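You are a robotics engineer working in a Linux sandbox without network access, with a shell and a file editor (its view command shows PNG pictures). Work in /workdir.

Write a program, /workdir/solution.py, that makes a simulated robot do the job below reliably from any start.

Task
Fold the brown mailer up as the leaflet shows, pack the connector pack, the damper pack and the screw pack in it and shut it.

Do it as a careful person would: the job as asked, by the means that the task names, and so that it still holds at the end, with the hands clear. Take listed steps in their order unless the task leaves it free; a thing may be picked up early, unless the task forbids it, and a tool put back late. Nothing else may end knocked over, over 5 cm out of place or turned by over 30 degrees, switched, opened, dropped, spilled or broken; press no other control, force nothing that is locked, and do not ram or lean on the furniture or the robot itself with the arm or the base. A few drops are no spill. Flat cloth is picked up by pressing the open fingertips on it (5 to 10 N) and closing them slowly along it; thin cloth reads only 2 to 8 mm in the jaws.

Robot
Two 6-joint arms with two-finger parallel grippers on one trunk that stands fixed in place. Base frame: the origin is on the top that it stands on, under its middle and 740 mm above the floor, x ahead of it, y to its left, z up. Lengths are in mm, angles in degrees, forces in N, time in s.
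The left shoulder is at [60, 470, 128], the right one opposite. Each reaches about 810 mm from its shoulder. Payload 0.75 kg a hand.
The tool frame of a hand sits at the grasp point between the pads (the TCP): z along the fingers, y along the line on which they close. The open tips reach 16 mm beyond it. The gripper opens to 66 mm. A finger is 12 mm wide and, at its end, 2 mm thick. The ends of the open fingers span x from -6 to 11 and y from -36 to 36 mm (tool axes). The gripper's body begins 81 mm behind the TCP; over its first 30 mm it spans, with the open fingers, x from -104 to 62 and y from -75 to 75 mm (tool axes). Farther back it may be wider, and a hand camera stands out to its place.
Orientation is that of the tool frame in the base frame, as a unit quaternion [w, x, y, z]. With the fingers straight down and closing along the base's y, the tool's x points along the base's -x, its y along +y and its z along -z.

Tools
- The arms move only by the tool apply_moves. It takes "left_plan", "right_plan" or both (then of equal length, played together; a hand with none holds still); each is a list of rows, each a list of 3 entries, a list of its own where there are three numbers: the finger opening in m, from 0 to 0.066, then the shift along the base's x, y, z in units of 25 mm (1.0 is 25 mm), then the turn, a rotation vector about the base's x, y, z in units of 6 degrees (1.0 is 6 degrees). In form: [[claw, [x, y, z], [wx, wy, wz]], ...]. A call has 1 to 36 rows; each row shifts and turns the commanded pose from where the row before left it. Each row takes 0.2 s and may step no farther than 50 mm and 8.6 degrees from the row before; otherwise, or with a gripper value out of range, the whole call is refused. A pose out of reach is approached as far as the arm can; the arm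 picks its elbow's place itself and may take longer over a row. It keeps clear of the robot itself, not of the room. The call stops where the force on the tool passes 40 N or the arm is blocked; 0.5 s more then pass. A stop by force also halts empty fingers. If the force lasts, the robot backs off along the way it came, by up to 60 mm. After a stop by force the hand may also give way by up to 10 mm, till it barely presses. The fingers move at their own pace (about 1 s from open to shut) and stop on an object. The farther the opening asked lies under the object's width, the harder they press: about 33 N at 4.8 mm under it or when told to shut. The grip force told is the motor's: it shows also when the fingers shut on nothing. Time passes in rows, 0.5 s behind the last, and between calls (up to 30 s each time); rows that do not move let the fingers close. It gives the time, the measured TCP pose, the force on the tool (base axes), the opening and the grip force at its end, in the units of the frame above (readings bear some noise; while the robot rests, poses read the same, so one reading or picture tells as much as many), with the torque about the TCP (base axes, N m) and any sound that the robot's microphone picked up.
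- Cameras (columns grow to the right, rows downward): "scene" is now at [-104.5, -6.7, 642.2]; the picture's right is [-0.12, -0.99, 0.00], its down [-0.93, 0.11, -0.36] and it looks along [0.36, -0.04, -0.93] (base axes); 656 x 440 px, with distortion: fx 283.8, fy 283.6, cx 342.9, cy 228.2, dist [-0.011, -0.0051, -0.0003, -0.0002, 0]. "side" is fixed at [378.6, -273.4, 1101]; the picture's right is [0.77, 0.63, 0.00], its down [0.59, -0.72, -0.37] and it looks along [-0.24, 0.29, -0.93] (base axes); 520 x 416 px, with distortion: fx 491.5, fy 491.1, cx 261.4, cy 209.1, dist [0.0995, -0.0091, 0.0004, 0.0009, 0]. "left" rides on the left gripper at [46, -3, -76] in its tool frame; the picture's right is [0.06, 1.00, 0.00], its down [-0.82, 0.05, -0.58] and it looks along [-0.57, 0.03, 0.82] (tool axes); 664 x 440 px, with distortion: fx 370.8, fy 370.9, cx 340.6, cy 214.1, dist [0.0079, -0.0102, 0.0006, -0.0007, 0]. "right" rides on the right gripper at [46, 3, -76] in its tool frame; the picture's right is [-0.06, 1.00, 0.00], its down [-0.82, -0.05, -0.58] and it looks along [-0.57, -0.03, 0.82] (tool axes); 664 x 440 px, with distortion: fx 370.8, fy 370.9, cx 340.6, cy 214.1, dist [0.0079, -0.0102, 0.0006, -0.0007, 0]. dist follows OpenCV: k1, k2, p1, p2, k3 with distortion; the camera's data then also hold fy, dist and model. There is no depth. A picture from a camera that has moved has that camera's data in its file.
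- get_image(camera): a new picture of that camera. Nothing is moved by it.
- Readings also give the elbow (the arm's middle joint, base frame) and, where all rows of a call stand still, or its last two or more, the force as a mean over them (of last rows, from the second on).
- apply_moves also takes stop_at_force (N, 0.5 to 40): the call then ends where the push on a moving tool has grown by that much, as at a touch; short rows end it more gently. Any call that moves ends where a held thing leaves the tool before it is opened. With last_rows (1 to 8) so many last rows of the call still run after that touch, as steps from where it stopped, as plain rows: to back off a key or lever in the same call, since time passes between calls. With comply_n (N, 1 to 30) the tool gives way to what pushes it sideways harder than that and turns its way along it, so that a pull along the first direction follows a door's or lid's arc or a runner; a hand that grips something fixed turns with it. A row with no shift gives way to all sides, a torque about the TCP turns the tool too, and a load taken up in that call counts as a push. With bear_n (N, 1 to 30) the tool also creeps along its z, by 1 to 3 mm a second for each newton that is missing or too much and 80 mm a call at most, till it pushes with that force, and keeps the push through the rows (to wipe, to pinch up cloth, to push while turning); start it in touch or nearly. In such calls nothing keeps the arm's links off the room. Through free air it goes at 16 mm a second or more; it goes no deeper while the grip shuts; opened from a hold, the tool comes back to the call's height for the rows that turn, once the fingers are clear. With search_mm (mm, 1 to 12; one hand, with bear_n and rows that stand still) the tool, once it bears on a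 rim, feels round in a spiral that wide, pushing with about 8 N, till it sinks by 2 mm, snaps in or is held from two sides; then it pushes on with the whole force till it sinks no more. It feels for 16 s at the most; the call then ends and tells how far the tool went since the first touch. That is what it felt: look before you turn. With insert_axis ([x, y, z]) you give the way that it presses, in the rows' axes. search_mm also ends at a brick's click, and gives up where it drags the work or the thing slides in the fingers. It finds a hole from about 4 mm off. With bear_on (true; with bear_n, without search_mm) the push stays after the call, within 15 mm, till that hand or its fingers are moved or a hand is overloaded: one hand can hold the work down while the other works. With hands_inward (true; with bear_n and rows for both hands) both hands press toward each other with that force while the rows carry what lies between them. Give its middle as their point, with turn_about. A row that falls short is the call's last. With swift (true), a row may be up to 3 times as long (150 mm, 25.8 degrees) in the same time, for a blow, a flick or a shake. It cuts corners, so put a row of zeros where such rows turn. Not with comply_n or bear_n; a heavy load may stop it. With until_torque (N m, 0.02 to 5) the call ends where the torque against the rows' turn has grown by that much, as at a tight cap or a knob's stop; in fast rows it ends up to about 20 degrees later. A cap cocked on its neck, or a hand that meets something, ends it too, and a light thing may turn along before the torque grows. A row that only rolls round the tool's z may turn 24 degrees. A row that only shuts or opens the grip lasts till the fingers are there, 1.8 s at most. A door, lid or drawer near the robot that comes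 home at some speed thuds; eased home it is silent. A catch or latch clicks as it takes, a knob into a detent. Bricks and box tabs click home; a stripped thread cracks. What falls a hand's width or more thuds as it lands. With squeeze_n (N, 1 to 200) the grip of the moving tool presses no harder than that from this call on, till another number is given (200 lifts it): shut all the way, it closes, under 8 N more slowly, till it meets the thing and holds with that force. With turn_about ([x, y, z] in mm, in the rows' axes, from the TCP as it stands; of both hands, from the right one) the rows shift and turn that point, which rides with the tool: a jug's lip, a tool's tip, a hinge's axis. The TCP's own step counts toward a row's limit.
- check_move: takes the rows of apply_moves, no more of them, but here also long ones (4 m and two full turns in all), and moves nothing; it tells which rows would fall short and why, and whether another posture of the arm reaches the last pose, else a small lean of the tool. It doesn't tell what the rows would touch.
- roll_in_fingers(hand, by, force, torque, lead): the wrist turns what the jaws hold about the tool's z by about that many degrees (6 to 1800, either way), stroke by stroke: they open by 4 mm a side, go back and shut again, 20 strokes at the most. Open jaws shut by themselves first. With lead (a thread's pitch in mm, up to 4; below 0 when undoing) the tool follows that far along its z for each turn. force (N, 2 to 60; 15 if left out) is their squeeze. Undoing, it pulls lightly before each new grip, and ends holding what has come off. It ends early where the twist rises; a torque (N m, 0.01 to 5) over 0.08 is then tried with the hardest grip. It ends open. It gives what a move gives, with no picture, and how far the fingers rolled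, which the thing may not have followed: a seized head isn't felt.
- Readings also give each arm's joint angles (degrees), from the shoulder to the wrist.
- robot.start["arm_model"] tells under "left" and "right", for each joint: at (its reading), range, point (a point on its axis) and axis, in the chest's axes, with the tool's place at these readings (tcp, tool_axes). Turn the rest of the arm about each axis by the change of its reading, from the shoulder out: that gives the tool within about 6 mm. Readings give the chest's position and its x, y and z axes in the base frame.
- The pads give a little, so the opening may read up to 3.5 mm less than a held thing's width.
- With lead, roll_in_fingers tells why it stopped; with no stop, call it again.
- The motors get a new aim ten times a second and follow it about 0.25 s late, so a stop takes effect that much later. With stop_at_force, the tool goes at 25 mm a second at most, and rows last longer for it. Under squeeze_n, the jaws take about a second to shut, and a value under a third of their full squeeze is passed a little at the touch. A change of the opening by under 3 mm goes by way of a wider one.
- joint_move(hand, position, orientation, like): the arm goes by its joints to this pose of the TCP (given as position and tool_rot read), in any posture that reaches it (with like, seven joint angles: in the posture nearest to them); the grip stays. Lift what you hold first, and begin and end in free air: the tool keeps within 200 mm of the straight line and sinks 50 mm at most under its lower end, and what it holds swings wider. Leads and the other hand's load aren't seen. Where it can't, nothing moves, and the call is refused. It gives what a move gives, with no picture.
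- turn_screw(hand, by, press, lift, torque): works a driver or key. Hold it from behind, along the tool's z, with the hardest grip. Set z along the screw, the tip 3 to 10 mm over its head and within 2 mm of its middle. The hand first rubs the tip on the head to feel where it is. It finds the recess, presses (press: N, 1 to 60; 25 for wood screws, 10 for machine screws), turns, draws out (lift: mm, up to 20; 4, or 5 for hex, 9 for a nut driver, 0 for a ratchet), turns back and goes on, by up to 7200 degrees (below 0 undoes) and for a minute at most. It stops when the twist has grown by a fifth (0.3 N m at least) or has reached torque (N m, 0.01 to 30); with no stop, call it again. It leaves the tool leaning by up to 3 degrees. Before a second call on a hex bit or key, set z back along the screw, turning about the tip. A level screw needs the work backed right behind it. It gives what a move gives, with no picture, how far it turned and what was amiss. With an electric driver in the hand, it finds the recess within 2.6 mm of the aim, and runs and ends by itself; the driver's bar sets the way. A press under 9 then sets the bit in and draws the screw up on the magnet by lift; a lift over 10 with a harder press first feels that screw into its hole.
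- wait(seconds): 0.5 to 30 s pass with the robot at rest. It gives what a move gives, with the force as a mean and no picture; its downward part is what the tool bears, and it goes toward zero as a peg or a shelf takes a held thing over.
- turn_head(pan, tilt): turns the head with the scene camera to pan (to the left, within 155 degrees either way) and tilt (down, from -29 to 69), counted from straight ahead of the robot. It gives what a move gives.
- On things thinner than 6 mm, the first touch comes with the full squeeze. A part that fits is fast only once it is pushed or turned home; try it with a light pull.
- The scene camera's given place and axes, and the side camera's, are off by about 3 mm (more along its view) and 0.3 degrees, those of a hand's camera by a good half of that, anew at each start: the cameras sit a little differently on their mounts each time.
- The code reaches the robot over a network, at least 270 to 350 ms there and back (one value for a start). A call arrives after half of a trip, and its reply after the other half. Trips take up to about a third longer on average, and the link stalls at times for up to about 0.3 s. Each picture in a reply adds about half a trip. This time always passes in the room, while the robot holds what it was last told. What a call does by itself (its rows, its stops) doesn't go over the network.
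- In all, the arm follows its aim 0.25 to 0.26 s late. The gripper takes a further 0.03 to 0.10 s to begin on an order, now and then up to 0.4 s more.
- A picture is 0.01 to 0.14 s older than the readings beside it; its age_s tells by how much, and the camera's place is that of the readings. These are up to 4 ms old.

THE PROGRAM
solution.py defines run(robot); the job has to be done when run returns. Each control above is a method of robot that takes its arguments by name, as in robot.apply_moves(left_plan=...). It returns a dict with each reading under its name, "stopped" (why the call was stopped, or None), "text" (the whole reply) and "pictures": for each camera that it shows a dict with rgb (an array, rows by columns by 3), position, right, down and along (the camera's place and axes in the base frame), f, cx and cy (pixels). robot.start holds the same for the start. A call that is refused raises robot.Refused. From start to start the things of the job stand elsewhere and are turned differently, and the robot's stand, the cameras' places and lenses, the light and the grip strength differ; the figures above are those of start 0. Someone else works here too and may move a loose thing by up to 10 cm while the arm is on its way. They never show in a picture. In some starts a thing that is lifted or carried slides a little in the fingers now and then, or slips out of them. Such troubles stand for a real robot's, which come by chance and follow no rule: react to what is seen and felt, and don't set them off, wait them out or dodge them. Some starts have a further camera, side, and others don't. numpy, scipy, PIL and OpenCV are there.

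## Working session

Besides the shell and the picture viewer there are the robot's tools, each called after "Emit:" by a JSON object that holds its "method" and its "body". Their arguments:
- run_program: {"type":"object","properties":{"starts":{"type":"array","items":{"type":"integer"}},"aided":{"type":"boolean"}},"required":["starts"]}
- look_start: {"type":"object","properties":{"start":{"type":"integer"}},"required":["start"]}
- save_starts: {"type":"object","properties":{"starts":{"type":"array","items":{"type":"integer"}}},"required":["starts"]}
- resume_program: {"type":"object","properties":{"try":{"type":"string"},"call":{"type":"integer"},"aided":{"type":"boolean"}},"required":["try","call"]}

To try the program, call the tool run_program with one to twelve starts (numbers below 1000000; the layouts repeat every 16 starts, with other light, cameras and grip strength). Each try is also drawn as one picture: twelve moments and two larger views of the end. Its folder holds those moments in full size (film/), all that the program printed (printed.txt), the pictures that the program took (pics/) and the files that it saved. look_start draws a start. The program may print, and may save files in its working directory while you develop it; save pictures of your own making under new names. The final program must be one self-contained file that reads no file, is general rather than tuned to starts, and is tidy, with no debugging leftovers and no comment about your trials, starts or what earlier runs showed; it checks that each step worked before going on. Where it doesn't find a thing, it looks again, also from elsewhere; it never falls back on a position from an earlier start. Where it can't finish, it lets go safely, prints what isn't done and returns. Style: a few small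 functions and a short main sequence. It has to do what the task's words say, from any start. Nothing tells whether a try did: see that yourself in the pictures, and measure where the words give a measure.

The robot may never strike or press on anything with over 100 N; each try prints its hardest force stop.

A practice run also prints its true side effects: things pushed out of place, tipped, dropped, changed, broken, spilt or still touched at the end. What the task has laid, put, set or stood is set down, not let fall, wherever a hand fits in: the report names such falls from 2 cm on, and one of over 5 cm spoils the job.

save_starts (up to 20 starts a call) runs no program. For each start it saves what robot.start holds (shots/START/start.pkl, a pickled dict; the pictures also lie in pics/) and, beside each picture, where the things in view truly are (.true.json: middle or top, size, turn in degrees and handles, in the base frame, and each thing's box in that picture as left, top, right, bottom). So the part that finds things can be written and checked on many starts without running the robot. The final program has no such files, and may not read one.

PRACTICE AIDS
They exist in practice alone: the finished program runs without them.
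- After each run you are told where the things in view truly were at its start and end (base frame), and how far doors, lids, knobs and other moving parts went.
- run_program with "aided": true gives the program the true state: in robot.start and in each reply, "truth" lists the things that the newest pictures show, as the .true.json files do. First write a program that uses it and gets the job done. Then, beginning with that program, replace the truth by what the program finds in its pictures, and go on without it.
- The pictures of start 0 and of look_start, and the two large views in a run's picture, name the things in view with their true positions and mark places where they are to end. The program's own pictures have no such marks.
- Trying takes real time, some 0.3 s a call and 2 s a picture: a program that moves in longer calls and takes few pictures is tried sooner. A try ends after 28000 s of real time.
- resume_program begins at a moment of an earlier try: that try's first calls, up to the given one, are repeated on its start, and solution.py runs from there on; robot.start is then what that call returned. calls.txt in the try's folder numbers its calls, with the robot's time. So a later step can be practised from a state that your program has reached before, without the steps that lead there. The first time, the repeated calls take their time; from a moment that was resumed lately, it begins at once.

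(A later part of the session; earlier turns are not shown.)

```bash
cd /workdir && cat runs/038_start2/log.txt | cut -c1-190
```

```text
== 0 survey call 0 box=168,-78,2/28/0
4 l(274 237 170) e(-1 0 0) r0 F(0 -2 1) g66 r(31 -222 170) e(0 0 0) r0 F(3 -1 1) g66 | 
11 l(92 86 159) e(-1 0 -1) r0 F(0 3 1) g66 r(-20 -127 160) e(1 -1 0) r0 F(1 -1 0) g66 | 
15 l(21 101 110) e(0 0 0) r0 F(0 2 -1) g66 r(-72 -76 111) e(1 0 1) r0 F(2 1 0) g66 | 
18 l(17 92 131) e(0 0 1) r0 F(1 3 -1) g66 r(-67 -67 129) e(1 0 -1) r0 F(-2 -1 0) g66 | 
22 l(71 130 118) e(0 -1 -2) r1 F(-1 -4 1) g66 r(-69 -134 119) e(1 0 -1) r0 F(2 1 0) g66 | 
26 l(153 30 102) e(0 -1 2) r1 F(-1 3 1) g66 r(61 -146 100) e(1 0 0) r0 F(-3 0 0) g66 | 
  see 0 [164.4 -78.1  28.2] err [-3.6 -0.1  0.2] q 0.90 0.77 0.84 0.87 0.85 0.86 0.79 0.82 0.86 0.90 0.83 0.92 0.74
334 {1: array([ 0.3,  0. ,  0.2, -0.5,  1. , -2.2]), -1: array([-0.4,  0. ,  0.1,  1.3,  0.5, -1.5])}
== 1 tow_to_edge call 20 box=168,-78,2/28/0
36 r(17 0 4) e(1 0 4) r0 F(0 -1 4) g0 l(274 237 168) e(-1 2 -2) r1 F(1 -3 1) g66 | box=168,-77,2/28/0
37 r(18 1 4) e(1 0 6) r1 F(-4 -6 16) g0 | 
40 r(19 -8 4) e(-2 9 6) r1 F(0 4 7) g0 | box=186,-95,2/26/0
42 r(20 -19 4) e(-2 9 6) r1 F(2 5 3) g0 | box=212,-117,2/24/0
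43 r(20 -19 4) e(-1 8 8) r2 F(-3 4 13) g0 | box=213,-117,2/24/0
45 r(22 -28 4) e(0 10 8) r2 F(-1 3 6) g0 | box=239,-138,2/22/0
47 r(24 -43 3) e(1 10 7) r2 F(-1 5 9) g0 | box=264,-156,2/20/0
49 r(0 -108 170) e(1 0 0) r0 F(0 1 -1) g65 | box=264,-158,2/20/0
  see 1 [ 260.8 -157.    19.9] err [-3.2  1.  -0.1] q 0.96 0.83 0.78
== 2 raise_front_wall call 31 box=264,-158,2/20/0
55 r(115 -71 13) e(0 0 2) r0 F(-4 0 0) g65 l(-6 11 7) e(-3 -3 10) r1 F(0 3 7) g0 | box=265,-160,2/20/0
56 l(-6 11 6) e(-3 -4 11) r2 F(0 2 7) g0 | box=265,-161,2/20/0
57 l(-5 11 6) e(-3 -5 13) r2 F(0 3 9) g0 | box=265,-162,2/20/0
60 r(83 -69 16) e(-2 -2 -4) r1 F(-5 -1 -2) g2 | fw=31 box=265,-162,2/19/0
61 r(83 -69 16) e(-2 -1 -4) r1 F(-5 -1 -2) g2 | 
66 r(51 -71 33) e(1 1 -1) r0 F(2 0 -1) g2 l(-118 448 168) e(-1 -1 -2) r0 F(2 -1 0) g66 | fw=99 box=297,-204,3/-15/1
68 r(72 -72 29) e(0 0 -1) r0 F(-2 -1 0) g2 | fw=59 box=300,-203,3/-16/1
72 r(24 -44 169) e(1 1 -1) r0 F(2 2 1) g66 | fw=50 box=292,-210,2/-18/0
  see 2 [ 288.6 -207.5  -17.8] err [-3.4  2.5  0.2] fw 47(50) q 0.96 0.75 0.71
== 3 raise_back_wall call 42 fw=50 box=292,-210,2/-18/0
77 r(110 -78 61) e(0 0 0) r0 F(-2 -1 0) g39 | 
81 r(58 -57 32) e(1 0 0) r0 F(3 2 3) g2 | fw=87 box=292,-209,4/-18/1
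83 r(58 -57 32) e(1 0 0) r0 F(1 2 2) g2 | 
84 r(58 -57 32) e(1 0 -1) r0 F(3 2 1) g2 | 
87 r(60 -59 33) e(1 2 0) r0 F(2 0 2) g2 | box=291,-151,3/-90/1
92 r(65 -60 32) e(-1 1 1) r0 F(-1 1 3) g2 | fw=78 box=291,-150,3/-90/1
95 r(91 -1 148) e(1 1 -2) r0 F(0 0 1) g0 | fw=67 box=290,-150,2/-90/0
  see 3 [ 287.  -148.1  -89.9] err [-3.   1.9  0.1] fw 66(67) q 0.96 0.59
101 r(14 7 17) e(-1 0 -2) r0 F(-2 3 -1) g0 l(-284 58 -19) e(1 0 1) r0 F(-1 -3 1) g0 | box=290,-151,2/-91/0
102 r(14 8 3) e(-2 2 7) r1 F(8 -4 18) g0 | box=291,-150,1/-91/0
107 l(-79 11 55) e(-2 7 6) r1 F(-6 -3 5) g0 | bw=75 box=292,-149,1/-91/0
111 l(-26 12 36) e(-5 12 8) r1 F(-18 -6 9) g0 | Lbe=-3 Rbe=-3 bw=136 lid=-39 box=296,-152,1/-92/0
113 l(-84 -2 45) e(0 0 -5) r1 F(3 1 -2) g0 | Lbe=-1 Rbe=-1 bw=71 lid=-15
120 r(107 10 168) e(0 1 -2) r0 F(0 0 -2) g66 l(-412 -9 169) e(0 0 -1) r0 F(1 2 1) g65 | bw=64 box=295,-152,2/-92/0
  see 4 [ 291.2 -151.5  -92.1] err [-3.8  0.5 -0.1] fw 67(67) bw 63(64) lid -14(-15) q 0.94 0.56 0.69
== 4 earsleft call 60 bw=64 fw=67 lid=-15 box=295,-152,2/-92/0
125 r(90 -83 76) e(0 1 -1) r0 F(-2 1 -1) g40 | 
128 r(60 -60 32) e(0 2 0) r1 F(2 0 1) g2 | bw=61 fw=87 box=296,-153,2/-93/0
130 r(60 -61 31) e(0 1 -1) r1 F(2 1 0) g2 | 
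131 r(59 -61 31) e(-1 1 -1) r0 F(2 0 0) g2 | 
134 r(57 -58 31) e(1 1 -1) r0 F(-1 -1 0) g2 | box=244,-71,2/-25/0
136 r(57 -58 31) e(1 3 2) r1 F(0 -3 7) g2 | box=245,-69,2/-25/0
137 r(57 -57 31) e(1 4 4) r1 F(0 -4 15) g2 | 
  see 5 [241.8 -68.5 -24.9] err [-3.2  0.5  0.1] bw 61(60) lid -16(-15) q 0.92 0.82
141 l(91 129 28) e(0 -2 4) r1 F(2 0 0) g0 | 
146 l(37 53 24) e(-1 -1 0) r0 F(-4 2 0) g0 | Lfe=163 box=246,-69,2/-25/0
151 l(-88 321 170) e(2 0 0) r0 F(3 -1 0) g66 | Lfe=84
152 r(57 -58 31) e(1 2 -1) r0 F(0 1 -2) g2 | box=245,-70,2/-25/0
154 r(56 -58 31) e(0 1 -1) r0 F(1 3 1) g2 | box=242,-117,2/-25/0
155 r(57 -58 31) e(0 1 3) r0 F(-2 -5 14) g2 | 
  see 6 [ 238.7 -115.9  -25.3] err [-3.3  1.1 -0.3] bw 61(60) lid -18(-15) q 0.93 0.63
159 l(-97 131 25) e(0 0 1) r0 F(-2 1 0) g0 | box=242,-116,2/-25/0
164 l(-35 60 26) e(10 6 2) r1 F(0 1 0) g0 | Lbe=129 bw=40
169 l(-106 364 170) e(1 -1 0) r1 F(2 0 1) g65 | Lbe=67 bw=45
== 5 raise_sideleft call 80 Lbe=67 Lfe=84 bw=45 fw=87 lid=-15 box=242,-116,2/-25/0
170 r(57 -58 31) e(1 1 0) r0 F(0 1 -1) g2 | box=242,-118,2/-25/0
172 r(57 -57 31) e(1 0 0) r0 F(0 -2 1) g2 | box=279,-63,2/-25/0
173 r(57 -58 30) e(2 2 2) r0 F(-1 -2 6) g2 | bw=47 box=281,-61,2/-25/0
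174 r(57 -57 30) e(2 4 4) r1 F(0 -5 15) g2 | box=282,-60,2/-25/0
  see 7 [278.  -59.2 -24.7] err [-4.   0.8  0.3] bw 48(48) lid -16(-15) q 0.95 0.84
179 l(20 203 -22) e(0 -1 3) r1 F(3 0 0) g0 | 
183 l(10 93 101) e(2 3 -5) r1 F(1 1 -1) g0 | Lbe=89 Lfe=90 Liw=6 Low=89 Lwt=6 box=281,-60,2/-24/0
== 6 square_at_pole call 88 Lbe=89 Lfe=90 Liw=6 Low=89 Lwt=6 bw=48 fw=88 lid=-15 box=281,-60,2/-24/0
187 l(-113 299 170) e(0 -1 0) r0 F(2 0 1) g66 | Lbe=67 Lfe=84 Liw=1 Low=42
188 r(57 -57 31) e(1 2 0) r0 F(0 -1 -1) g2 | box=280,-61,2/-25/0
193 r(56 -59 31) e(9 6 0) r1 F(8 -1 7) g2 | bw=84 fw=90 lid=-13 box=85,-77,2/-42/0
194 r(57 -58 31) e(0 0 0) r1 F(0 0 2) g2 | fw=88
196 r(56 -60 31) e(0 1 4) r1 F(4 -8 20) g2 | box=86,-76,2/-41/0
  see 8 [ 82.5 -75.1 -40.9] err [-3.5  0.9  0.1] bw 87(84) lid -16(-13) Low 22(41) q 0.93 0.86
   !! cheat Low
200 l(22 226 51) e(0 0 1) r0 F(0 -1 0) g0 | Low=21 Lwt=1
203 l(9 102 104) e(2 2 -2) r1 F(0 1 -2) g0 | Lbe=89 Lfe=89 Low=86 Lwt=3
== 7 roll_sideleft call 97 Lbe=89 Lfe=89 Liw=2 Low=86 Lwt=3 bw=84 fw=88 lid=-13 box=86,-76,2/-41/0
206 l(10 78 54) e(3 -1 4) r1 F(-2 1 2) g55 | Liw=12 Low=88 Lwt=74
209 l(7 78 20) e(0 -3 4) r0 F(-4 1 0) g41 | Liw=49 Low=90 Lwt=97
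210 l(7 83 12) e(0 -2 1) r1 F(2 -2 3) g32 | Liw=60 bw=86 box=86,-75,2/-41/0
212 l(7 88 13) e(0 -6 6) r1 F(-1 -1 8) g17 | Liw=96 Lwt=75
214 l(8 93 13) e(1 -1 5) r0 F(0 -1 6) g8 | Liw=109 Lwt=71
216 l(3 91 77) e(1 1 -4) r0 F(5 -4 1) g0 | Liw=102 Lwt=77
   !! heard: click, click
218 l(3 89 67) e(1 -1 5) r0 F(-1 1 7) g0 | Liw=98 Lwt=82
219 l(3 89 66) e(1 -2 9) r1 F(-5 3 16) g0 | Liw=88 Lwt=93
220 l(3 89 66) e(1 -2 11) r1 F(-3 3 17) g0 | 
221 l(3 89 66) e(1 -2 13) r1 F(-4 3 19) g0 | 
224 l(-55 394 169) e(3 0 -1) r0 F(3 0 1) g66 | 
== 8 set_downleft call 108 Lbe=90 Lfe=90 Liw=88 Low=90 Lwt=92 bw=85 fw=88 lid=-13 box=86,-75,2/-41/0
225 r(57 -58 31) e(1 2 -1) r1 F(-1 1 -1) g2 | box=86,-77,2/-41/0
227 r(57 -56 31) e(1 -2 -1) r0 F(-3 -2 0) g2 | box=244,-26,2/11/1
228 r(57 -55 30) e(3 0 3) r1 F(0 -1 5) g2 | box=245,-24,2/11/0
230 r(57 -55 30) e(3 1 5) r1 F(-2 -2 9) g2 | box=246,-23,2/10/0
233 r(13 -242 168) e(1 1 -2) r0 F(2 0 0) g66 | 
  see 9 [241.8 -21.2  10.7] err [-4.2  1.8  0.7] lid -18(-13) q 0.93 0.90 0.42
== 9 earsright call 118 Lbe=90 Lfe=90 Liw=88 Low=90 Lwt=92 bw=85 fw=88 lid=-13 box=246,-23,2/10/0
239 l(57 83 82) e(-1 0 0) r0 F(0 0 1) g41 | 
242 l(57 60 34) e(0 -1 1) r0 F(-1 2 1) g2 | box=245,-23,2/10/0
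244 l(57 60 34) e(0 -1 1) r0 F(-1 2 1) g2 | 
245 l(58 59 34) e(0 -1 -1) r0 F(-1 -1 0) g2 | box=245,-23,2/11/0
247 l(57 60 36) e(0 1 1) r0 F(0 3 -2) g2 | box=244,-69,3/25/1
248 l(58 60 34) e(1 -2 4) r1 F(0 1 5) g2 | box=244,-72,2/25/1
249 l(58 60 34) e(1 -2 6) r1 F(1 1 7) g2 | box=244,-72,2/25/0
250 l(58 59 34) e(1 -2 7) r1 F(1 5 12) g2 | 
  see 10 [240.2 -73.6  25.3] err [-3.8 -1.6  0.3] bw 86(85) lid -13(-14) q 0.88 0.73
254 r(91 -130 26) e(0 1 2) r0 F(1 0 1) g0 | 
259 r(37 -56 22) e(-1 -2 -2) r1 F(-1 -3 -1) g0 | Rfe=161 box=244,-73,2/25/0
263 r(-28 -193 171) e(1 0 1) r0 F(3 0 2) g66 | Rfe=83 box=245,-73,2/25/0
264 l(57 60 35) e(0 -1 1) r0 F(0 0 -2) g2 | box=244,-71,3/25/1
266 l(58 60 34) e(0 0 0) r0 F(-1 -5 -1) g2 | box=243,-23,2/25/0
267 l(58 60 34) e(0 -1 3) r1 F(-1 2 9) g2 | 
  see 11 [238.2 -24.1  25.6] err [-4.8 -1.1  0.6] bw 89(85) lid -17(-14) q 0.88 0.44
272 r(-98 -133 24) e(-1 -1 0) r0 F(-2 -1 1) g0 | 
277 r(-44 -56 24) e(2 -1 0) r0 F(-2 0 1) g0 | Rbe=161
280 r(-44 -239 170) e(1 1 0) r0 F(3 0 1) g65 | box=243,-23,2/24/0
== 10 raise_sideright call 139 Lbe=90 Lfe=90 Liw=88 Low=90 Lwt=92 Rbe=161 Rfe=83 bw=85 fw=88 lid=-14 box=243,-23,2/24/0
282 l(58 60 34) e(0 0 0) r0 F(0 -1 0) g2 | box=243,-22,2/25/0
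283 l(58 59 36) e(0 1 2) r0 F(-1 3 -1) g2 | box=280,-57,3/24/1
284 l(57 61 34) e(0 -2 4) r1 F(1 1 1) g2 | box=281,-60,2/23/0
285 l(58 60 33) e(0 -2 7) r1 F(-1 2 9) g2 | box=281,-60,2/24/0
  see 12 [276.7 -60.2  24.4] err [-4.3 -0.2  0.4] bw 89(85) lid -18(-14) q 0.89 0.77
290 r(19 -202 -28) e(-2 1 -3) r1 F(3 -1 -3) g0 | box=282,-60,2/24/0
294 r(8 -92 104) e(0 -2 -2) r0 F(1 0 -2) g0 | Rbe=89 Rfe=90 Riw=6 Row=89 Rwt=6 box=281,-60,2/23/0
== 11 roll_sideright call 147 Lbe=90 Lfe=90 Liw=88 Low=90 Lwt=92 Rbe=89 Rfe=90 Riw=6 Row=89 Rwt=6 bw=85 fw=88 lid=-14 box=281,-60,2/23/0
297 r(10 -79 53) e(2 0 3) r0 F(-1 -1 3) g55 | Riw=12 Rwt=72
299 r(8 -78 19) e(0 3 3) r1 F(-2 0 2) g41 | Riw=52 Rwt=95
301 r(7 -83 13) e(-1 2 1) r1 F(-1 2 2) g32 | Riw=63
302 r(8 -88 12) e(0 6 5) r1 F(2 4 8) g18 | Riw=93 Rwt=77
309 r(9 -93 12) e(1 1 4) r1 F(1 2 6) g9 | Riw=109 Rwt=71
312 r(4 -93 78) e(0 -2 -3) r0 F(3 2 0) g0 | Riw=106 Rwt=74
   !! heard: click, click
313 r(3 -91 66) e(0 0 4) r1 F(-2 -1 11) g0 | Riw=98 Rwt=81
314 r(3 -91 66) e(0 0 8) r1 F(-4 -3 15) g0 | 
316 r(3 -91 66) e(0 0 9) r1 F(-5 -3 18) g0 | Riw=94 Rwt=86
316 r(2 -91 65) e(0 1 11) r1 F(-6 -3 22) g0 | Riw=88 Rwt=92 box=281,-60,2/24/0
319 r(-66 -190 169) e(-1 0 -1) r0 F(3 1 2) g66 | box=282,-60,2/24/0
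== 12 set_downright call 158 Lbe=90 Lfe=90 Liw=88 Low=90 Lwt=92 Rbe=90 Rfe=90 Riw=88 Row=90 Rwt=92 bw=85 fw=87 lid=-14 box=282,-60,2/24/0
320 l(58 60 35) e(1 0 1) r0 F(-1 1 -1) g2 | box=281,-58,3/24/1
322 l(58 60 35) e(-1 -2 1) r0 F(-1 -3 -1) g2 | box=194,10,2/35/0
323 l(58 61 34) e(-1 -2 3) r1 F(0 3 11) g2 | 
326 l(230 145 169) e(0 1 -1) r0 F(0 1 -1) g66 | 
  see 13 [189.6   9.8  35.1] err [-4.4 -0.2  0.1] lid -18(-14) q 0.95 0.68 0.66
== 13 packconnector call 167 Lbe=90 Lfe=90 Liw=88 Low=90 Lwt=92 Rbe=90 Rfe=90 Riw=88 Row=90 Rwt=92 bw=85 fw=87 lid=-14 box=194,10,2/35/0
331 l(230 144 172) e(0 0 2) r0 F(-1 -1 -2) g66 | 
  pack 1 connector scene true 116,256,28/106/0 fit 1.4 floor 12 err -4 -4 1
334 l(80 268 150) e(1 -1 -2) r0 F(-1 1 1) g66 | 
335 l(80 268 121) e(0 -1 -1) r0 F(0 0 1) g66 | 
  pack 2 connector left true 116,256,28/106/0 fit 4.6 floor 12 err -7 -3 1
337 l(78 272 66) e(0 0 -1) r0 F(-1 0 1) g66 | 
  pack 3 connector left true 116,256,28/106/0 fit 4.3 floor 12 err -7 -3 1
341 l(71 249 32) e(1 1 0) r0 F(0 -1 1) g66 | 
344 l(71 250 30) e(1 2 -2) r0 F(0 1 3) g50 | 
  see 14 [189.8   9.7  35.1] err [-4.2 -0.3  0.1] lid -18(-14) q 0.95 0.68
351 l(-7 -41 93) e(-1 5 -2) r0 F(2 2 0) g50 | 
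  held [-3.8 -1.9  2.6] 8
354 l(-9 -45 27) e(-2 1 2) r0 F(0 -1 1) g50 | 
356 l(-8 -45 25) e(-2 1 0) r0 F(1 1 0) g57 | 
359 l(6 -22 92) e(0 1 -3) r0 F(0 -4 0) g66 | 
  pack 4 connector left true 216,-31,19/-145/0 fit 5.3 floor 1 err -5 1 1
363 l(230 144 170) e(0 0 0) r0 F(1 -3 1) g66 | 
== 14 packdamper call 185 Lbe=90 Lfe=90 Liw=88 Low=90 Lwt=92 Rbe=90 Rfe=90 Riw=88 Row=90 Rwt=92 bw=85 fw=87 lid=-14 box=194,10,2/35/0
364 l(230 144 170) e(0 0 0) r0 F(0 -2 2) g66 | 
  pack 5 damper scene true 191,279,23/111/0 fit 2.1 floor 1 err 1 2 -0
367 l(160 247 132) e(-1 0 1) r0 F(0 -1 0) g66 | 
368 l(160 248 100) e(0 1 -1) r0 F(1 0 1) g66 | 
  pack 6 damper left true 191,279,23/111/0 fit 2.3 floor 12 err -5 -1 1
370 l(153 249 56) e(-1 1 -1) r0 F(-1 -1 0) g66 | 
  pack 7 damper left true 191,279,23/111/0 fit 3.5 floor 12 err -5 -1 -1
374 l(146 225 21) e(-1 1 -1) r0 F(0 -1 2) g40 | 
377 l(146 226 21) e(-1 1 -1) r0 F(-1 1 4) g26 | 
  see 15 [190.1   9.7  35. ] err [-3.9 -0.3  0. ] lid -18(-14) q 0.94 0.69
383 l(-6 13 83) e(1 4 -2) r0 F(1 3 0) g26 | 
  held [-2.6 -1.8 -2.2] 8
386 l(-8 10 16) e(-1 0 1) r0 F(-1 -1 1) g26 | 
388 l(-7 10 15) e(-1 0 0) r0 F(0 0 0) g32 | 
391 l(6 5 96) e(0 0 1) r0 F(0 -1 1) g66 | 
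  pack 8 damper left true 186,16,14/-144/0 fit 6.6 floor 1 err -4 -1 1
395 l(230 144 169) e(0 0 -1) r0 F(1 -2 1) g66 | 
== 15 packscrew call 203 Lbe=90 Lfe=90 Liw=88 Low=90 Lwt=92 Rbe=90 Rfe=90 Riw=88 Row=90 Rwt=92 bw=85 fw=87 lid=-14 box=194,10,2/35/0
396 l(230 145 170) e(0 1 0) r0 F(1 -3 1) g66 | 
  pack 9 screw scene true 40,232,22/101/0 fit 2.5 floor 12 err -3 -3 -0
400 l(8 293 139) e(0 0 -1) r0 F(1 2 -1) g66 | 
401 l(8 293 109) e(0 0 -1) r0 F(0 -1 2) g66 | 
  pack 10 screw left true 40,232,22/101/0 fit 3.5 floor 12 err -5 -2 0
403 l(6 295 53) e(1 0 -2) r0 F(-1 1 2) g66 | 
  pack 11 screw left true 40,232,22/101/0 fit 3.4 floor 12 err -6 -2 1
407 l(-5 273 19) e(-1 1 -1) r0 F(0 0 1) g52 | 
409 l(-5 273 18) e(0 1 -2) r0 F(-1 -1 6) g39 | 
  see 16 [190.2   9.8  35.1] err [-3.8 -0.2  0.1] lid -18(-14) q 0.95 0.66
416 l(-9 59 81) e(-3 4 -2) r0 F(1 4 0) g39 | 
  held [-2.6 -1.9 -4.9] 8
418 l(-9 56 14) e(-2 1 1) r0 F(0 0 3) g39 | 
421 l(-9 51 13) e(-2 1 0) r0 F(0 -1 1) g45 | box=193,15,2/36/0
424 l(5 24 92) e(0 0 -3) r0 F(-1 -4 0) g66 | 
  pack 12 screw left true 158,52,13/-145/0 fit 4.1 floor 1 err -2 -2 -1
428 l(230 136 170) e(-1 1 0) r0 F(1 -2 1) g66 | 
== 16 bend_tuck call 221 Lbe=90 Lfe=90 Liw=88 Low=90 Lwt=92 Rbe=90 Rfe=90 Riw=88 Row=90 Rwt=92 bw=85 fw=87 lid=-14 box=193,15,2/36/0
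  see 17 [189.3  14.8  36.2] err [-3.7 -0.2  0.2] lid -18(-14) q 0.97 0.64 0.63
432 l(57 83 82) e(-1 1 0) r0 F(0 -1 1) g40 | 
435 l(58 61 32) e(-1 0 -1) r0 F(1 3 1) g2 | box=192,14,2/36/0
436 l(58 61 32) e(-1 0 -1) r0 F(2 2 0) g2 | 
438 l(58 61 32) e(-1 0 -1) r0 F(0 2 -1) g2 | 
439 l(57 61 33) e(0 2 0) r0 F(-1 3 0) g2 | box=267,-9,2/24/1
440 l(57 60 31) e(-1 0 2) r0 F(0 2 3) g2 | box=267,-11,2/24/0
442 l(57 61 31) e(-1 -2 5) r1 F(0 3 9) g2 | box=268,-13,2/24/0
  see 18 [264.1 -12.7  24.6] err [-3.9  0.3  0.6] lid -19(-14) tf 2(0) q 0.89 0.56
446 r(-112 -94 219) e(0 0 0) r0 F(0 -1 1) g60 | 
448 r(-107 -60 198) e(-1 0 -3) r1 F(-2 -1 -1) g60 | 
451 r(-106 -59 198) e(0 0 -2) r0 F(0 1 0) g2 | lid=-12
456 r(-67 -59 170) e(2 0 5) r1 F(1 -1 5) g2 | lid=-8 tf=116
458 r(-77 -60 194) e(1 -1 0) r1 F(3 1 1) g2 | tf=56
464 r(-71 -239 170) e(1 0 0) r0 F(2 1 2) g66 | 
== 17 stand_at_pole call 239 Lbe=90 Lfe=90 Liw=88 Low=90 Lwt=92 Rbe=90 Rfe=90 Riw=88 Row=90 Rwt=92 bw=85 fw=87 lid=-9 tf=56 box=268,-13,2/24/0
464 l(58 61 32) e(0 0 -1) r0 F(0 -3 -2) g2 | box=268,-12,2/25/0
467 l(58 59 32) e(2 -1 -1) r1 F(2 -5 1) g2 | box=130,-17,2/2/0
468 l(57 60 31) e(1 -2 3) r1 F(0 3 12) g2 | box=129,-18,2/1/0
472 l(174 274 170) e(-2 -1 0) r0 F(0 0 -2) g66 | 
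== 18 wings_in call 243 Lbe=90 Lfe=90 Liw=88 Low=90 Lwt=92 Rbe=90 Rfe=90 Riw=88 Row=90 Rwt=92 bw=85 fw=87 lid=-9 tf=56 box=129,-18,2/1/0
  see 19 [126.3 -17.6   1.5] err [-2.7  0.4  0.5] lid -17(-9) tf 50(56) q 0.94 0.89 0.70
   !! joints {1: array([-82.9, -28.2, 137.9,  20.3,  23.7,   1.2])}
478 l(-91 122 168) e(-1 0 0) r0 F(0 1 0) g50 r(-88 -122 167) e(0 0 0) r0 F(1 -1 -2) g50 | lid=-13
482 l(-82 117 117) e(-1 0 -2) r0 F(0 0 1) g6 r(-83 -117 118) e(0 0 -1) r0 F(-1 1 2) g6 | box=132,-17,2/2/0
486 l(-54 86 129) e(1 0 0) r1 F(-1 3 -1) g2 r(-59 -86 129) e(0 0 1) r0 F(0 -2 0) g2 | Llw=92 Rlw=90 box=135,-16,2/3/1
488 l(-55 86 129) e(1 0 0) r1 F(-1 2 -2) g2 r(-60 -85 130) e(0 0 1) r0 F(-1 -3 -2) g2 | box=136,-16,2/3/1
491 l(-7 85 90) e(1 0 -1) r0 F(3 -3 0) g2 r(-11 -87 95) e(3 0 3) r1 F(3 3 2) g2 | box=122,-13,2/2/0
== 19 shut_lid call 251 Lbe=90 Lfe=90 Liw=88 Llw=93 Low=90 Lwt=92 Rbe=90 Rfe=90 Riw=88 Rlw=90 Row=90 Rwt=92 bw=85 fw=87 lid=-13 tf=56 box=122,-13,2/2/0
493 l(-10 85 90) e(-1 0 -1) r0 F(1 -1 -1) g18 | Llw=87 box=122,-13,2/1/0
501 l(182 271 169) e(-1 1 -1) r0 F(3 -1 1) g66 | lid=42
  see 20 [121.6 -14.1   0.1] err [-0.4 -1.1 -0.9] lid 30(42) tf 49(56) q 0.97 0.67
   !! cheat lid
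505 l(2 15 210) e(1 1 0) r0 F(0 4 -2) g58 | 
507 l(17 13 145) e(-4 -2 2) r1 F(-2 -3 7) g58 | box=122,-14,2/1/0
509 r(-13 -86 94) e(-1 0 2) r1 F(2 0 -1) g18 | 
516 r(174 -250 170) e(0 -1 0) r0 F(1 2 0) g66 | 
517 l(21 13 129) e(1 -1 4) r1 F(1 0 4) g47 | lid=49 tf=80 box=124,-13,2/0/0
519 l(26 14 115) e(5 0 4) r1 F(2 0 3) g34 | lid=58 tf=97 box=119,-13,2/0/0
520 l(33 13 107) e(2 0 4) r1 F(-1 3 2) g37 | lid=63 tf=92 box=113,-13,2/0/0
521 l(37 13 100) e(2 -1 6) r1 F(-1 6 3) g37 | lid=67
522 l(39 13 100) e(1 -1 17) r2 F(-1 6 15) g37 | 
525 l(50 13 85) e(-3 -1 0) r0 F(1 -6 2) g46 | Llw=89 lid=79 tf=59
526 l(56 13 75) e(-6 -1 2) r0 F(-1 0 4) g56 | lid=84 box=114,-13,2/0/0
528 l(63 12 64) e(-3 -2 7) r1 F(-1 1 12) g60 | lid=87 tf=31
533 l(184 272 169) e(-1 -1 -1) r0 F(2 -1 1) g64 | tf=46 box=115,-13,2/0/0
  see 21 [115.1 -13.9   0.1] err [ 0.1 -0.9  0.1] lid 90(87) q 0.83 0.08 0.00
== end call 271 Lbe=90 Lfe=90 Liw=88 Llw=88 Low=90 Lwt=91 Rbe=90 Rfe=90 Riw=88 Rlw=90 Row=90 Rwt=91 bw=86 fw=87 lid=87 tf=46 box=115,-13,2/0/0
```

```bash
cd /workdir && grep -l "tf=88" runs/*/log.txt; for r in 033_start6 036_start6; do echo -- $r; tail -32 runs/$r/log.txt | cut -c1-190; done; ls start0 start0/pics
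```

```text
runs/033_start6/log.txt
-- 033_start6
== 16 shut_lid call 203 Lbe=90 Lfe=90 Liw=89 Llw=91 Low=90 Lwt=90 Rbe=90 Rfe=90 Riw=98 Rlw=92 Row=90 Rwt=82 bw=90 fw=87 lid=37 tf=59 box=122,-10,2/-1/0
424 l(-2 86 94) e(-1 -1 2) r0 F(-1 1 1) g18 | Llw=87 box=121,-9,3/-1/1
429 l(174 271 170) e(-1 0 0) r0 F(3 -1 1) g0 | box=121,-8,3/-1/1
433 l(0 16 212) e(-1 1 2) r0 F(0 4 -1) g58 | 
436 l(20 14 145) e(-1 -1 2) r0 F(0 0 1) g58 | tf=63 box=121,-8,2/-1/1
439 r(1 -86 92) e(3 2 0) r0 F(1 1 0) g18 | Rlw=87 box=123,-7,2/-1/0
444 r(183 -249 169) e(2 1 -1) r0 F(3 1 1) g0 | lid=35 tf=66
446 l(22 13 131) e(2 0 4) r1 F(1 3 3) g47 | lid=39 tf=92 box=124,-7,2/-1/0
449 l(29 13 119) e(0 -1 5) r1 F(-2 3 1) g39 | lid=47 tf=103 box=116,-8,2/0/0
451 l(34 14 111) e(0 -1 6) r0 F(0 3 3) g39 | lid=53
453 l(37 13 101) e(1 -1 5) r1 F(-1 3 2) g39 | lid=59
454 l(41 13 90) e(1 -1 5) r1 F(-1 3 3) g39 | lid=65
457 l(48 13 88) e(-4 -1 2) r1 F(1 -5 3) g46 | Llw=89 Rlw=89 fw=84 lid=71 tf=99 box=115,-8,2/0/0
459 l(55 13 76) e(-5 -1 4) r0 F(0 0 3) g55 | lid=78 tf=97
461 l(59 13 62) e(-5 -1 5) r1 F(-2 0 4) g60 | lid=88 tf=91
463 l(59 13 57) e(-5 -1 4) r1 F(-1 1 5) g60 | lid=91 tf=89
464 l(59 13 56) e(-4 -1 7) r1 F(-2 4 10) g60 | 
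470 l(184 267 170) e(-1 -1 0) r0 F(3 -1 0) g0 | 
== end call 237 Lbe=90 Lfe=90 Liw=89 Llw=89 Low=90 Lwt=90 Rbe=90 Rfe=90 Riw=98 Rlw=89 Row=90 Rwt=82 bw=91 fw=84 lid=91 tf=88 box=115,-8,2/0/0
-- 036_start6
   !! stops so far: 1, the hardest at 50 N
11 l(38 376 168) e(-1 0 -2) r0 F(-2 1 -1) g0 r(172 -128 172) e(-1 -1 2) r0 F(-1 -2 -1) g0 | 
   [-0.7  0.2 -2.1] [-1.7 -0.9  1.8]
   !! stops so far: 1, the hardest at 50 N
13 r(165 -295 22) e(-1 -1 2) r1 F(-1 1 1) g0 | 
   !! joints {-1: array([ 13.8,   1.2, 160.2,   7.2,   8.8, -13.3])}
   !! stops so far: 2, the hardest at 50 N | stopped in row 5 (right hand): the force on the tool passed its limit at 47 N (the readings are from after the stop); the commanded pose is now t
15 r(165 -296 1) e(-2 -2 71) r1 F(-1 0 6) g0 | 
[array([-0.1, -0.1, -1.2])]
   !! stops so far: 2, the hardest at 50 N
16 r(165 -294 81) e(-1 0 1) r0 F(0 0 -1) g0 | 
after stop
   !! stops so far: 2, the hardest at 50 N
19 l(38 376 169) e(-1 0 -1) r0 F(-3 0 -2) g0 r(172 -127 171) e(-1 -1 1) r0 F(-2 -1 -1) g0 | 
   [-0.6  0.5 -1.2] [-1.3 -0.4  1.2]
1.0 
right_elbow: [23.9, -490.1, 431.0]
chest position: [-0.0, -0.1, 128.0]
chest axes: [[1.0, 0.0, 0.0], [0.0, 1.0, 0.0], [0.0, 0.0, 1.0]]
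head pan, tilt: [0.6, 63.3]
stops so far: 2, the hardest at 50 N [-0.6  0.3 -0.3]
1.1000000000000014 
right_elbow: [25.1, -490.0, 430.7]
chest position: [-0.0, -0.1, 128.0]
chest axes: [[1.0, 0.0, 0.0], [0.0, 1.0, 0.0], [0.0, 0.0, 1.0]]
head pan, tilt: [0.6, 63.3]
stops so far: 2, the hardest at 50 N [-0.5 -0.3  0.1]
after joint move
   !! stops so far: 2, the hardest at 50 N
23 l(38 376 169) e(-1 0 -1) r0 F(-2 0 -2) g0 r(173 -126 170) e(-1 0 0) r0 F(-1 -1 -1) g0 | 
   [-1.1  0.1 -1.1] [-0.7  0.3 -0.5]
== end call 12 box=165,-93,2/-15/0
start0:
pics

start0/pics:
000_left.json
000_left.png
000_right.json
000_right.png
000_scene.json
000_scene.png
000_side.json
000_side.png
```

```bash
cd /workdir && sed -n '/== 4 /,$p' runs/038_start14/log.txt | cut -c1-190; cat runs/040_start1/log.txt | cut -c1-190
```

```text
== 4 earsleft call 69 bw=64 fw=67 lid=-15 box=295,-150,2/-93/0
135 r(90 -75 74) e(-1 1 -2) r0 F(-2 1 0) g40 | 
139 r(61 -55 29) e(0 1 -3) r0 F(2 -1 1) g2 | bw=62 fw=87 box=297,-150,2/-93/1
140 r(60 -55 29) e(0 1 -3) r0 F(3 -1 0) g2 | 
141 r(60 -55 28) e(0 0 -2) r0 F(1 0 1) g2 | box=297,-150,2/-93/0
145 r(65 -58 28) e(0 0 -2) r0 F(0 -2 0) g2 | box=237,-68,2/-26/0
146 r(65 -59 28) e(1 2 1) r0 F(0 -4 10) g2 | box=238,-66,2/-25/0
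  see 6 [242.8 -67.9 -25.3] err [ 4.8 -1.9 -0.3] bw 60(61) lid -14(-15) q 0.93 0.72
150 l(99 130 28) e(-1 -2 4) r0 F(3 -1 2) g0 | 
155 l(45 55 23) e(-1 0 -1) r0 F(-5 3 1) g0 | Lfe=163 box=239,-65,2/-26/0
160 l(-88 317 171) e(0 -2 1) r0 F(3 0 0) g66 | Lfe=84
161 r(65 -59 28) e(1 2 -1) r0 F(0 0 1) g2 | box=239,-66,2/-26/0
163 r(65 -58 27) e(0 2 -1) r0 F(1 3 0) g2 | bw=60 box=235,-112,2/-26/0
164 r(66 -58 27) e(0 2 3) r1 F(-2 -4 16) g2 | 
  see 7 [ 239.3 -113.   -25.4] err [ 4.3 -1.   0.6] bw 62(60) lid -19(-15) q 0.92 0.35
168 l(-91 132 25) e(1 0 1) r0 F(-2 2 0) g0 | 
173 l(-26 63 26) e(10 7 2) r1 F(1 1 0) g0 | Lbe=127 bw=42 box=234,-112,2/-25/0
178 l(-96 363 169) e(1 -1 -1) r0 F(2 -1 0) g66 | Lbe=66 bw=46 box=234,-111,2/-25/0
== 5 raise_sideleft call 88 Lbe=66 Lfe=84 bw=46 fw=87 lid=-15 box=234,-111,2/-25/0
179 r(65 -58 28) e(0 0 0) r0 F(-1 0 0) g2 | box=233,-114,2/-25/0
181 r(64 -59 28) e(0 0 -1) r0 F(-1 -3 1) g2 | box=279,-62,2/-24/0
182 r(65 -59 27) e(0 1 2) r1 F(-1 -5 11) g2 | box=280,-60,2/-25/0
  see 8 [285.2 -62.1 -24.6] err [ 5.2 -2.1  0.4] bw 46(47) lid -14(-15) q 0.93 0.73
187 l(27 203 -22) e(-2 -3 3) r0 F(2 0 -1) g0 | 
191 l(20 94 104) e(3 2 -3) r1 F(0 2 -1) g0 | Lbe=89 Lfe=90 Liw=6 Low=89 Lwt=7 box=279,-60,2/-24/0
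== 6 square_at_pole call 95 Lbe=89 Lfe=90 Liw=6 Low=89 Lwt=7 bw=47 fw=88 lid=-15 box=279,-60,2/-24/0
195 l(-110 301 169) e(2 1 -1) r0 F(1 0 1) g66 | Lbe=66 Lfe=84 Liw=1 Low=42 box=280,-60,2/-24/0
196 r(64 -58 28) e(0 3 0) r0 F(0 -1 -1) g2 | 
201 r(63 -58 27) e(12 7 -1) r2 F(11 -3 10) g2 | Lbe=73 bw=88 fw=90 lid=-13 box=84,-74,2/-43/0
202 r(65 -57 27) e(0 2 0) r1 F(-1 0 4) g2 | fw=88 box=84,-74,2/-42/0
203 r(65 -57 27) e(0 2 3) r1 F(5 -13 28) g2 | box=84,-73,2/-42/0
  see 9 [ 89.4 -75.3 -42. ] err [ 5.4 -2.3  0. ] bw 87(87) lid -13(-13) Low 20(42) q 0.94 0.86
   !! cheat Low
207 l(30 230 51) e(-1 0 1) r0 F(1 0 1) g0 | Low=18 Lwt=1
210 l(16 104 102) e(1 0 -4) r0 F(0 0 -2) g0 | 
== 7 roll_sideleft call 104 Lbe=73 Lfe=84 Low=18 bw=88 fw=88 lid=-13 box=84,-73,2/-42/0
214 l(16 83 50) e(1 0 0) r0 F(-3 1 0) g55 | 
216 l(16 85 17) e(1 1 1) r0 F(-3 2 0) g41 | box=85,-73,2/-42/0
217 l(16 90 11) e(1 2 -1) r1 F(1 -1 0) g32 | 
218 l(15 97 4) e(0 0 -4) r1 F(4 -4 0) g13 | 
221 l(16 97 4) e(0 0 -4) r1 F(2 -3 -1) g2 | Lfe=87 box=84,-72,2/-42/0
224 l(12 95 77) e(1 1 -4) r1 F(3 -2 0) g0 | Lfe=84 Low=12
225 l(12 95 62) e(0 1 0) r0 F(1 1 2) g0 | 
226 l(12 95 57) e(1 1 0) r0 F(1 0 1) g0 | 
227 l(12 95 52) e(1 1 0) r0 F(0 -1 2) g0 | 
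228 l(12 95 48) e(1 1 1) r0 F(1 0 1) g0 | 
229 l(12 95 43) e(1 1 1) r0 F(1 0 1) g0 | Lfe=82
230 l(13 95 38) e(1 0 1) r0 F(1 -1 1) g0 | Lfe=78
231 l(12 95 33) e(1 1 1) r0 F(0 -1 2) g0 | Lfe=75
232 l(12 95 28) e(1 1 1) r0 F(0 -1 1) g0 | Lfe=70
233 l(12 95 24) e(1 1 2) r1 F(0 0 2) g0 | Lfe=66
234 l(11 93 19) e(0 -1 2) r1 F(0 -1 3) g0 | box=85,-72,2/-42/0
235 l(10 92 14) e(-1 -1 2) r1 F(-1 -1 3) g0 | Lbe=70 Lfe=61 Low=10
TROUBLE the hand found nothing to press on
== end call 121 Lbe=70 Lfe=61 Low=10 bw=89 fw=87 lid=-13 box=85,-72,2/-42/0
== 7 roll_test call 103 Lbe=89 Lfe=89 Liw=2 Low=85 Lwt=3 bw=84 fw=89 lid=-13 box=84,-77,2/-41/0
223 l(12 78 54) e(3 -1 4) r1 F(-2 1 3) g55 | Liw=12 Low=89 Lwt=74
226 l(9 77 20) e(0 -3 4) r1 F(-3 2 0) g41 | Liw=49 Lwt=97 bw=86 tabL(56.5 11.3)
227 l(9 81 14) e(0 -3 2) r1 F(2 -2 2) g30 | Liw=61 tabL(68.5 5.1)
   !! stopped in row 3 (left hand): the held thing left the tool; the commanded pose is now the measured one
229 l(9 85 16) e(-3 -8 1) r1 F(1 -2 0) g24 | Liw=85 Lwt=81 box=84,-75,2/-40/0 tabL(76.6 5.0)
230 l(9 85 16) e(-3 -8 1) r1 F(4 -5 4) g22 | Lwt=83 box=84,-74,2/-40/0 tabL(77.5 4.5)
   !! stopped in row 3 (left hand): the held thing left the tool; the commanded pose is now the measured one
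232 l(8 89 17) e(-4 -3 -1) r1 F(0 0 0) g14 | Liw=108 Lwt=70 box=85,-74,2/-40/0 tabL(89.5 4.1)
233 l(10 91 17) e(-2 -1 -1) r0 F(-3 0 1) g15 | 
235 l(10 91 18) e(-2 -2 0) r0 F(-4 1 0) g9 | Liw=110 tabL(91.9 4.0)
236 l(10 91 17) e(-2 -2 9) r0 F(-8 4 18) g9 |  tabL(91.8 4.0)
238 l(11 91 7) e(-1 -2 -1) r0 F(0 -2 1) g12 | Liw=101 Lwt=78 tabL(90.7 3.1)
240 l(13 93 7) e(1 1 -1) r0 F(1 1 0) g26 |  tabL(90.8 3.1)
== end call 114 Lbe=90 Lfe=90 Liw=101 Low=90 Lwt=79 bw=87 fw=89 lid=-13 box=85,-74,2/-40/0
```

View /workdir/start0/pics/000_side.png

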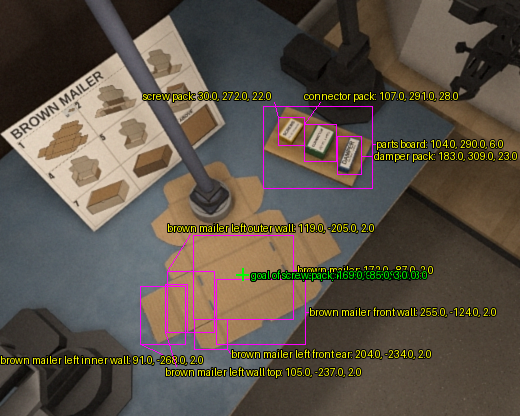

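```bash
cd /workdir && ls *.png 2>/dev/null; ls runs/038_start2 runs/038_start2/film; cat runs/038_start2/*.txt | tail -5 | cut -c1-300
```

```text
m0.png
m1.png
runs/038_start2:
calls.txt
film
film.png
hist.pkl
log.txt
pics
pk01.pkl
pk02.pkl
pk03.pkl
pk04.pkl
pk05.pkl
pk06.pkl
pk07.pkl
pk08.pkl
pk09.pkl
pk10.pkl
pk11.pkl
pk12.pkl
printed.txt
see00.pkl
see01.pkl
see02.pkl
see03.pkl
see04.pkl
see05.pkl
see06.pkl
see07.pkl
see08.pkl
see09.pkl
see10.pkl
see11.pkl
see12.pkl
see13.pkl
see14.pkl
see15.pkl
see16.pkl
see17.pkl
see18.pkl
see19.pkl
see20.pkl
see21.pkl
solution.py
st1.pkl
st10.pkl
st11.pkl
st12.pkl
st13.pkl
st14.pkl
st15.pkl
st16.pkl
st17.pkl
st18.pkl
st19.pkl
st2.pkl
st20.pkl
st3.pkl
st4.pkl
st5.pkl
st6.pkl
st7.pkl
st8.pkl
st9.pkl

runs/038_start2/film:
00_0s.png
01_42s.png
02_81s.png
03_113s.png
04_155s.png
05_206s.png
06_283s.png
07_344s.png
08_397s.png
09_442s.png
10_501s.png
11_534s.png
526 l(56 13 75) e(-6 -1 2) r0 F(-1 0 4) g56 | lid=84 box=114,-13,2/0/0
528 l(63 12 64) e(-3 -2 7) r1 F(-1 1 12) g60 | lid=87 tf=31
533 l(184 272 169) e(-1 -1 -1) r0 F(2 -1 1) g64 | tf=46 box=115,-13,2/0/0
  see 21 [115.1 -13.9   0.1] err [ 0.1 -0.9  0.1] lid 90(87) q 0.83 0.08 0.00
== end call 271 Lbe=90 Lfe=90 Liw=88 Llw=88 Low=90 Lwt=91 Rbe=90 Rfe=90 Riw=88 Rlw=90 Row=90 Rwt=91 bw=86 fw=87 lid=87 tf=46 box=115,-13,2/0/0
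```

```bash
cd /workdir && ls runs | head -12; ls runs/001*/pics | head -20; cat dev/e1.py | head -30
```

```text
002_start6
003_start6
004_start6
005_start6
006_start9
007_start6
008_start6
009_start6
010_start6
011_start6
012_start6
013_start6
def run(robot):
    b = Bot(robot)
    print([m for m in dir(robot) if not m.startswith('_')])
    print(json.dumps(robot.start.get('truth'))[:3000])
    Rr = frame([0,0,-1], x=[0,-1,0]); Rl = frame([0,0,-1], x=[0,1,0])
    r = b.go(right=([200,-250,220], Rr, 66), left=([200,150,220], Rl, 66))
    print(r['text']); print(list(r.keys()), list(r['pictures']))
    r = b.go(right=([200,-250,220], Rr, 66), left=([200,150,220], Rl, 66))
    r = b.go(right=([200,-250,220], Rr, 66), left=([200,150,220], Rl, 66))
    for c in ('left','right','side'):
        r = robot.get_image(camera=c)
        print(c, json.dumps(r.get('truth')))
    print(r['text'], list(r.keys()))
    r = b.go(right=([-20,-200,260], frame([-0.3,0.1,-1], x=[1,-0.3,0]), 66))
    r = robot.get_image(camera='right')
    r = robot.get_image(camera='side')
    r = b.go(left=([-20,120,260], frame([-0.3,-0.2,-1], x=[1,0.7,0]), 66))
    r = robot.get_image(camera='left')
    r = b.go(right=([100,-200,100], frame([-0.2,0.3,-1], x=[0.4,-1,0]), 66))
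    r = robot.get_image(camera='right')
    print(json.dumps(r.get('truth')))
    r = robot.turn_head(pan=-10,tilt=65)
    print(r['text'], list(r['pictures']))
    r = robot.get_image(camera='scene')ls: cannot access 'runs/001*/pics': No such file or directory
```

```bash
cd /workdir && python3 -c "
import cv2, numpy as np
im=cv2.imread('runs/002_start6/pics/'+sorted(__import__('os').listdir('runs/002_start6/pics'))[0])
import glob
print([p for p in sorted(glob.glob('runs/002_start6/pics/*.png'))])
a=cv2.imread('start0/pics/000_side.png')
src=np.float32([[0,137],[170,16],[236,128],[92,232]]); dst=np.float32([[0,0],[700,0],[700,520],[0,520]])
cv2.imwrite('m1.png',cv2.warpPerspective(a,cv2.getPerspectiveTransform(src,dst),(700,520),flags=cv2.INTER_CUBIC))
"
```

```text
['runs/002_start6/pics/000_left.png', 'runs/002_start6/pics/000_right.png', 'runs/002_start6/pics/000_scene.png', 'runs/002_start6/pics/000_side.png', 'runs/002_start6/pics/005_left.png', 'runs/002_start6/pics/006_right.png', 'runs/002_start6/pics/007_side.png', 'runs/002_start6/pics/009_right.png', 'runs/002_start6/pics/010_side.png', 'runs/002_start6/pics/013_left.png', 'runs/002_start6/pics/016_right.png', 'runs/002_start6/pics/018_scene.png']
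```

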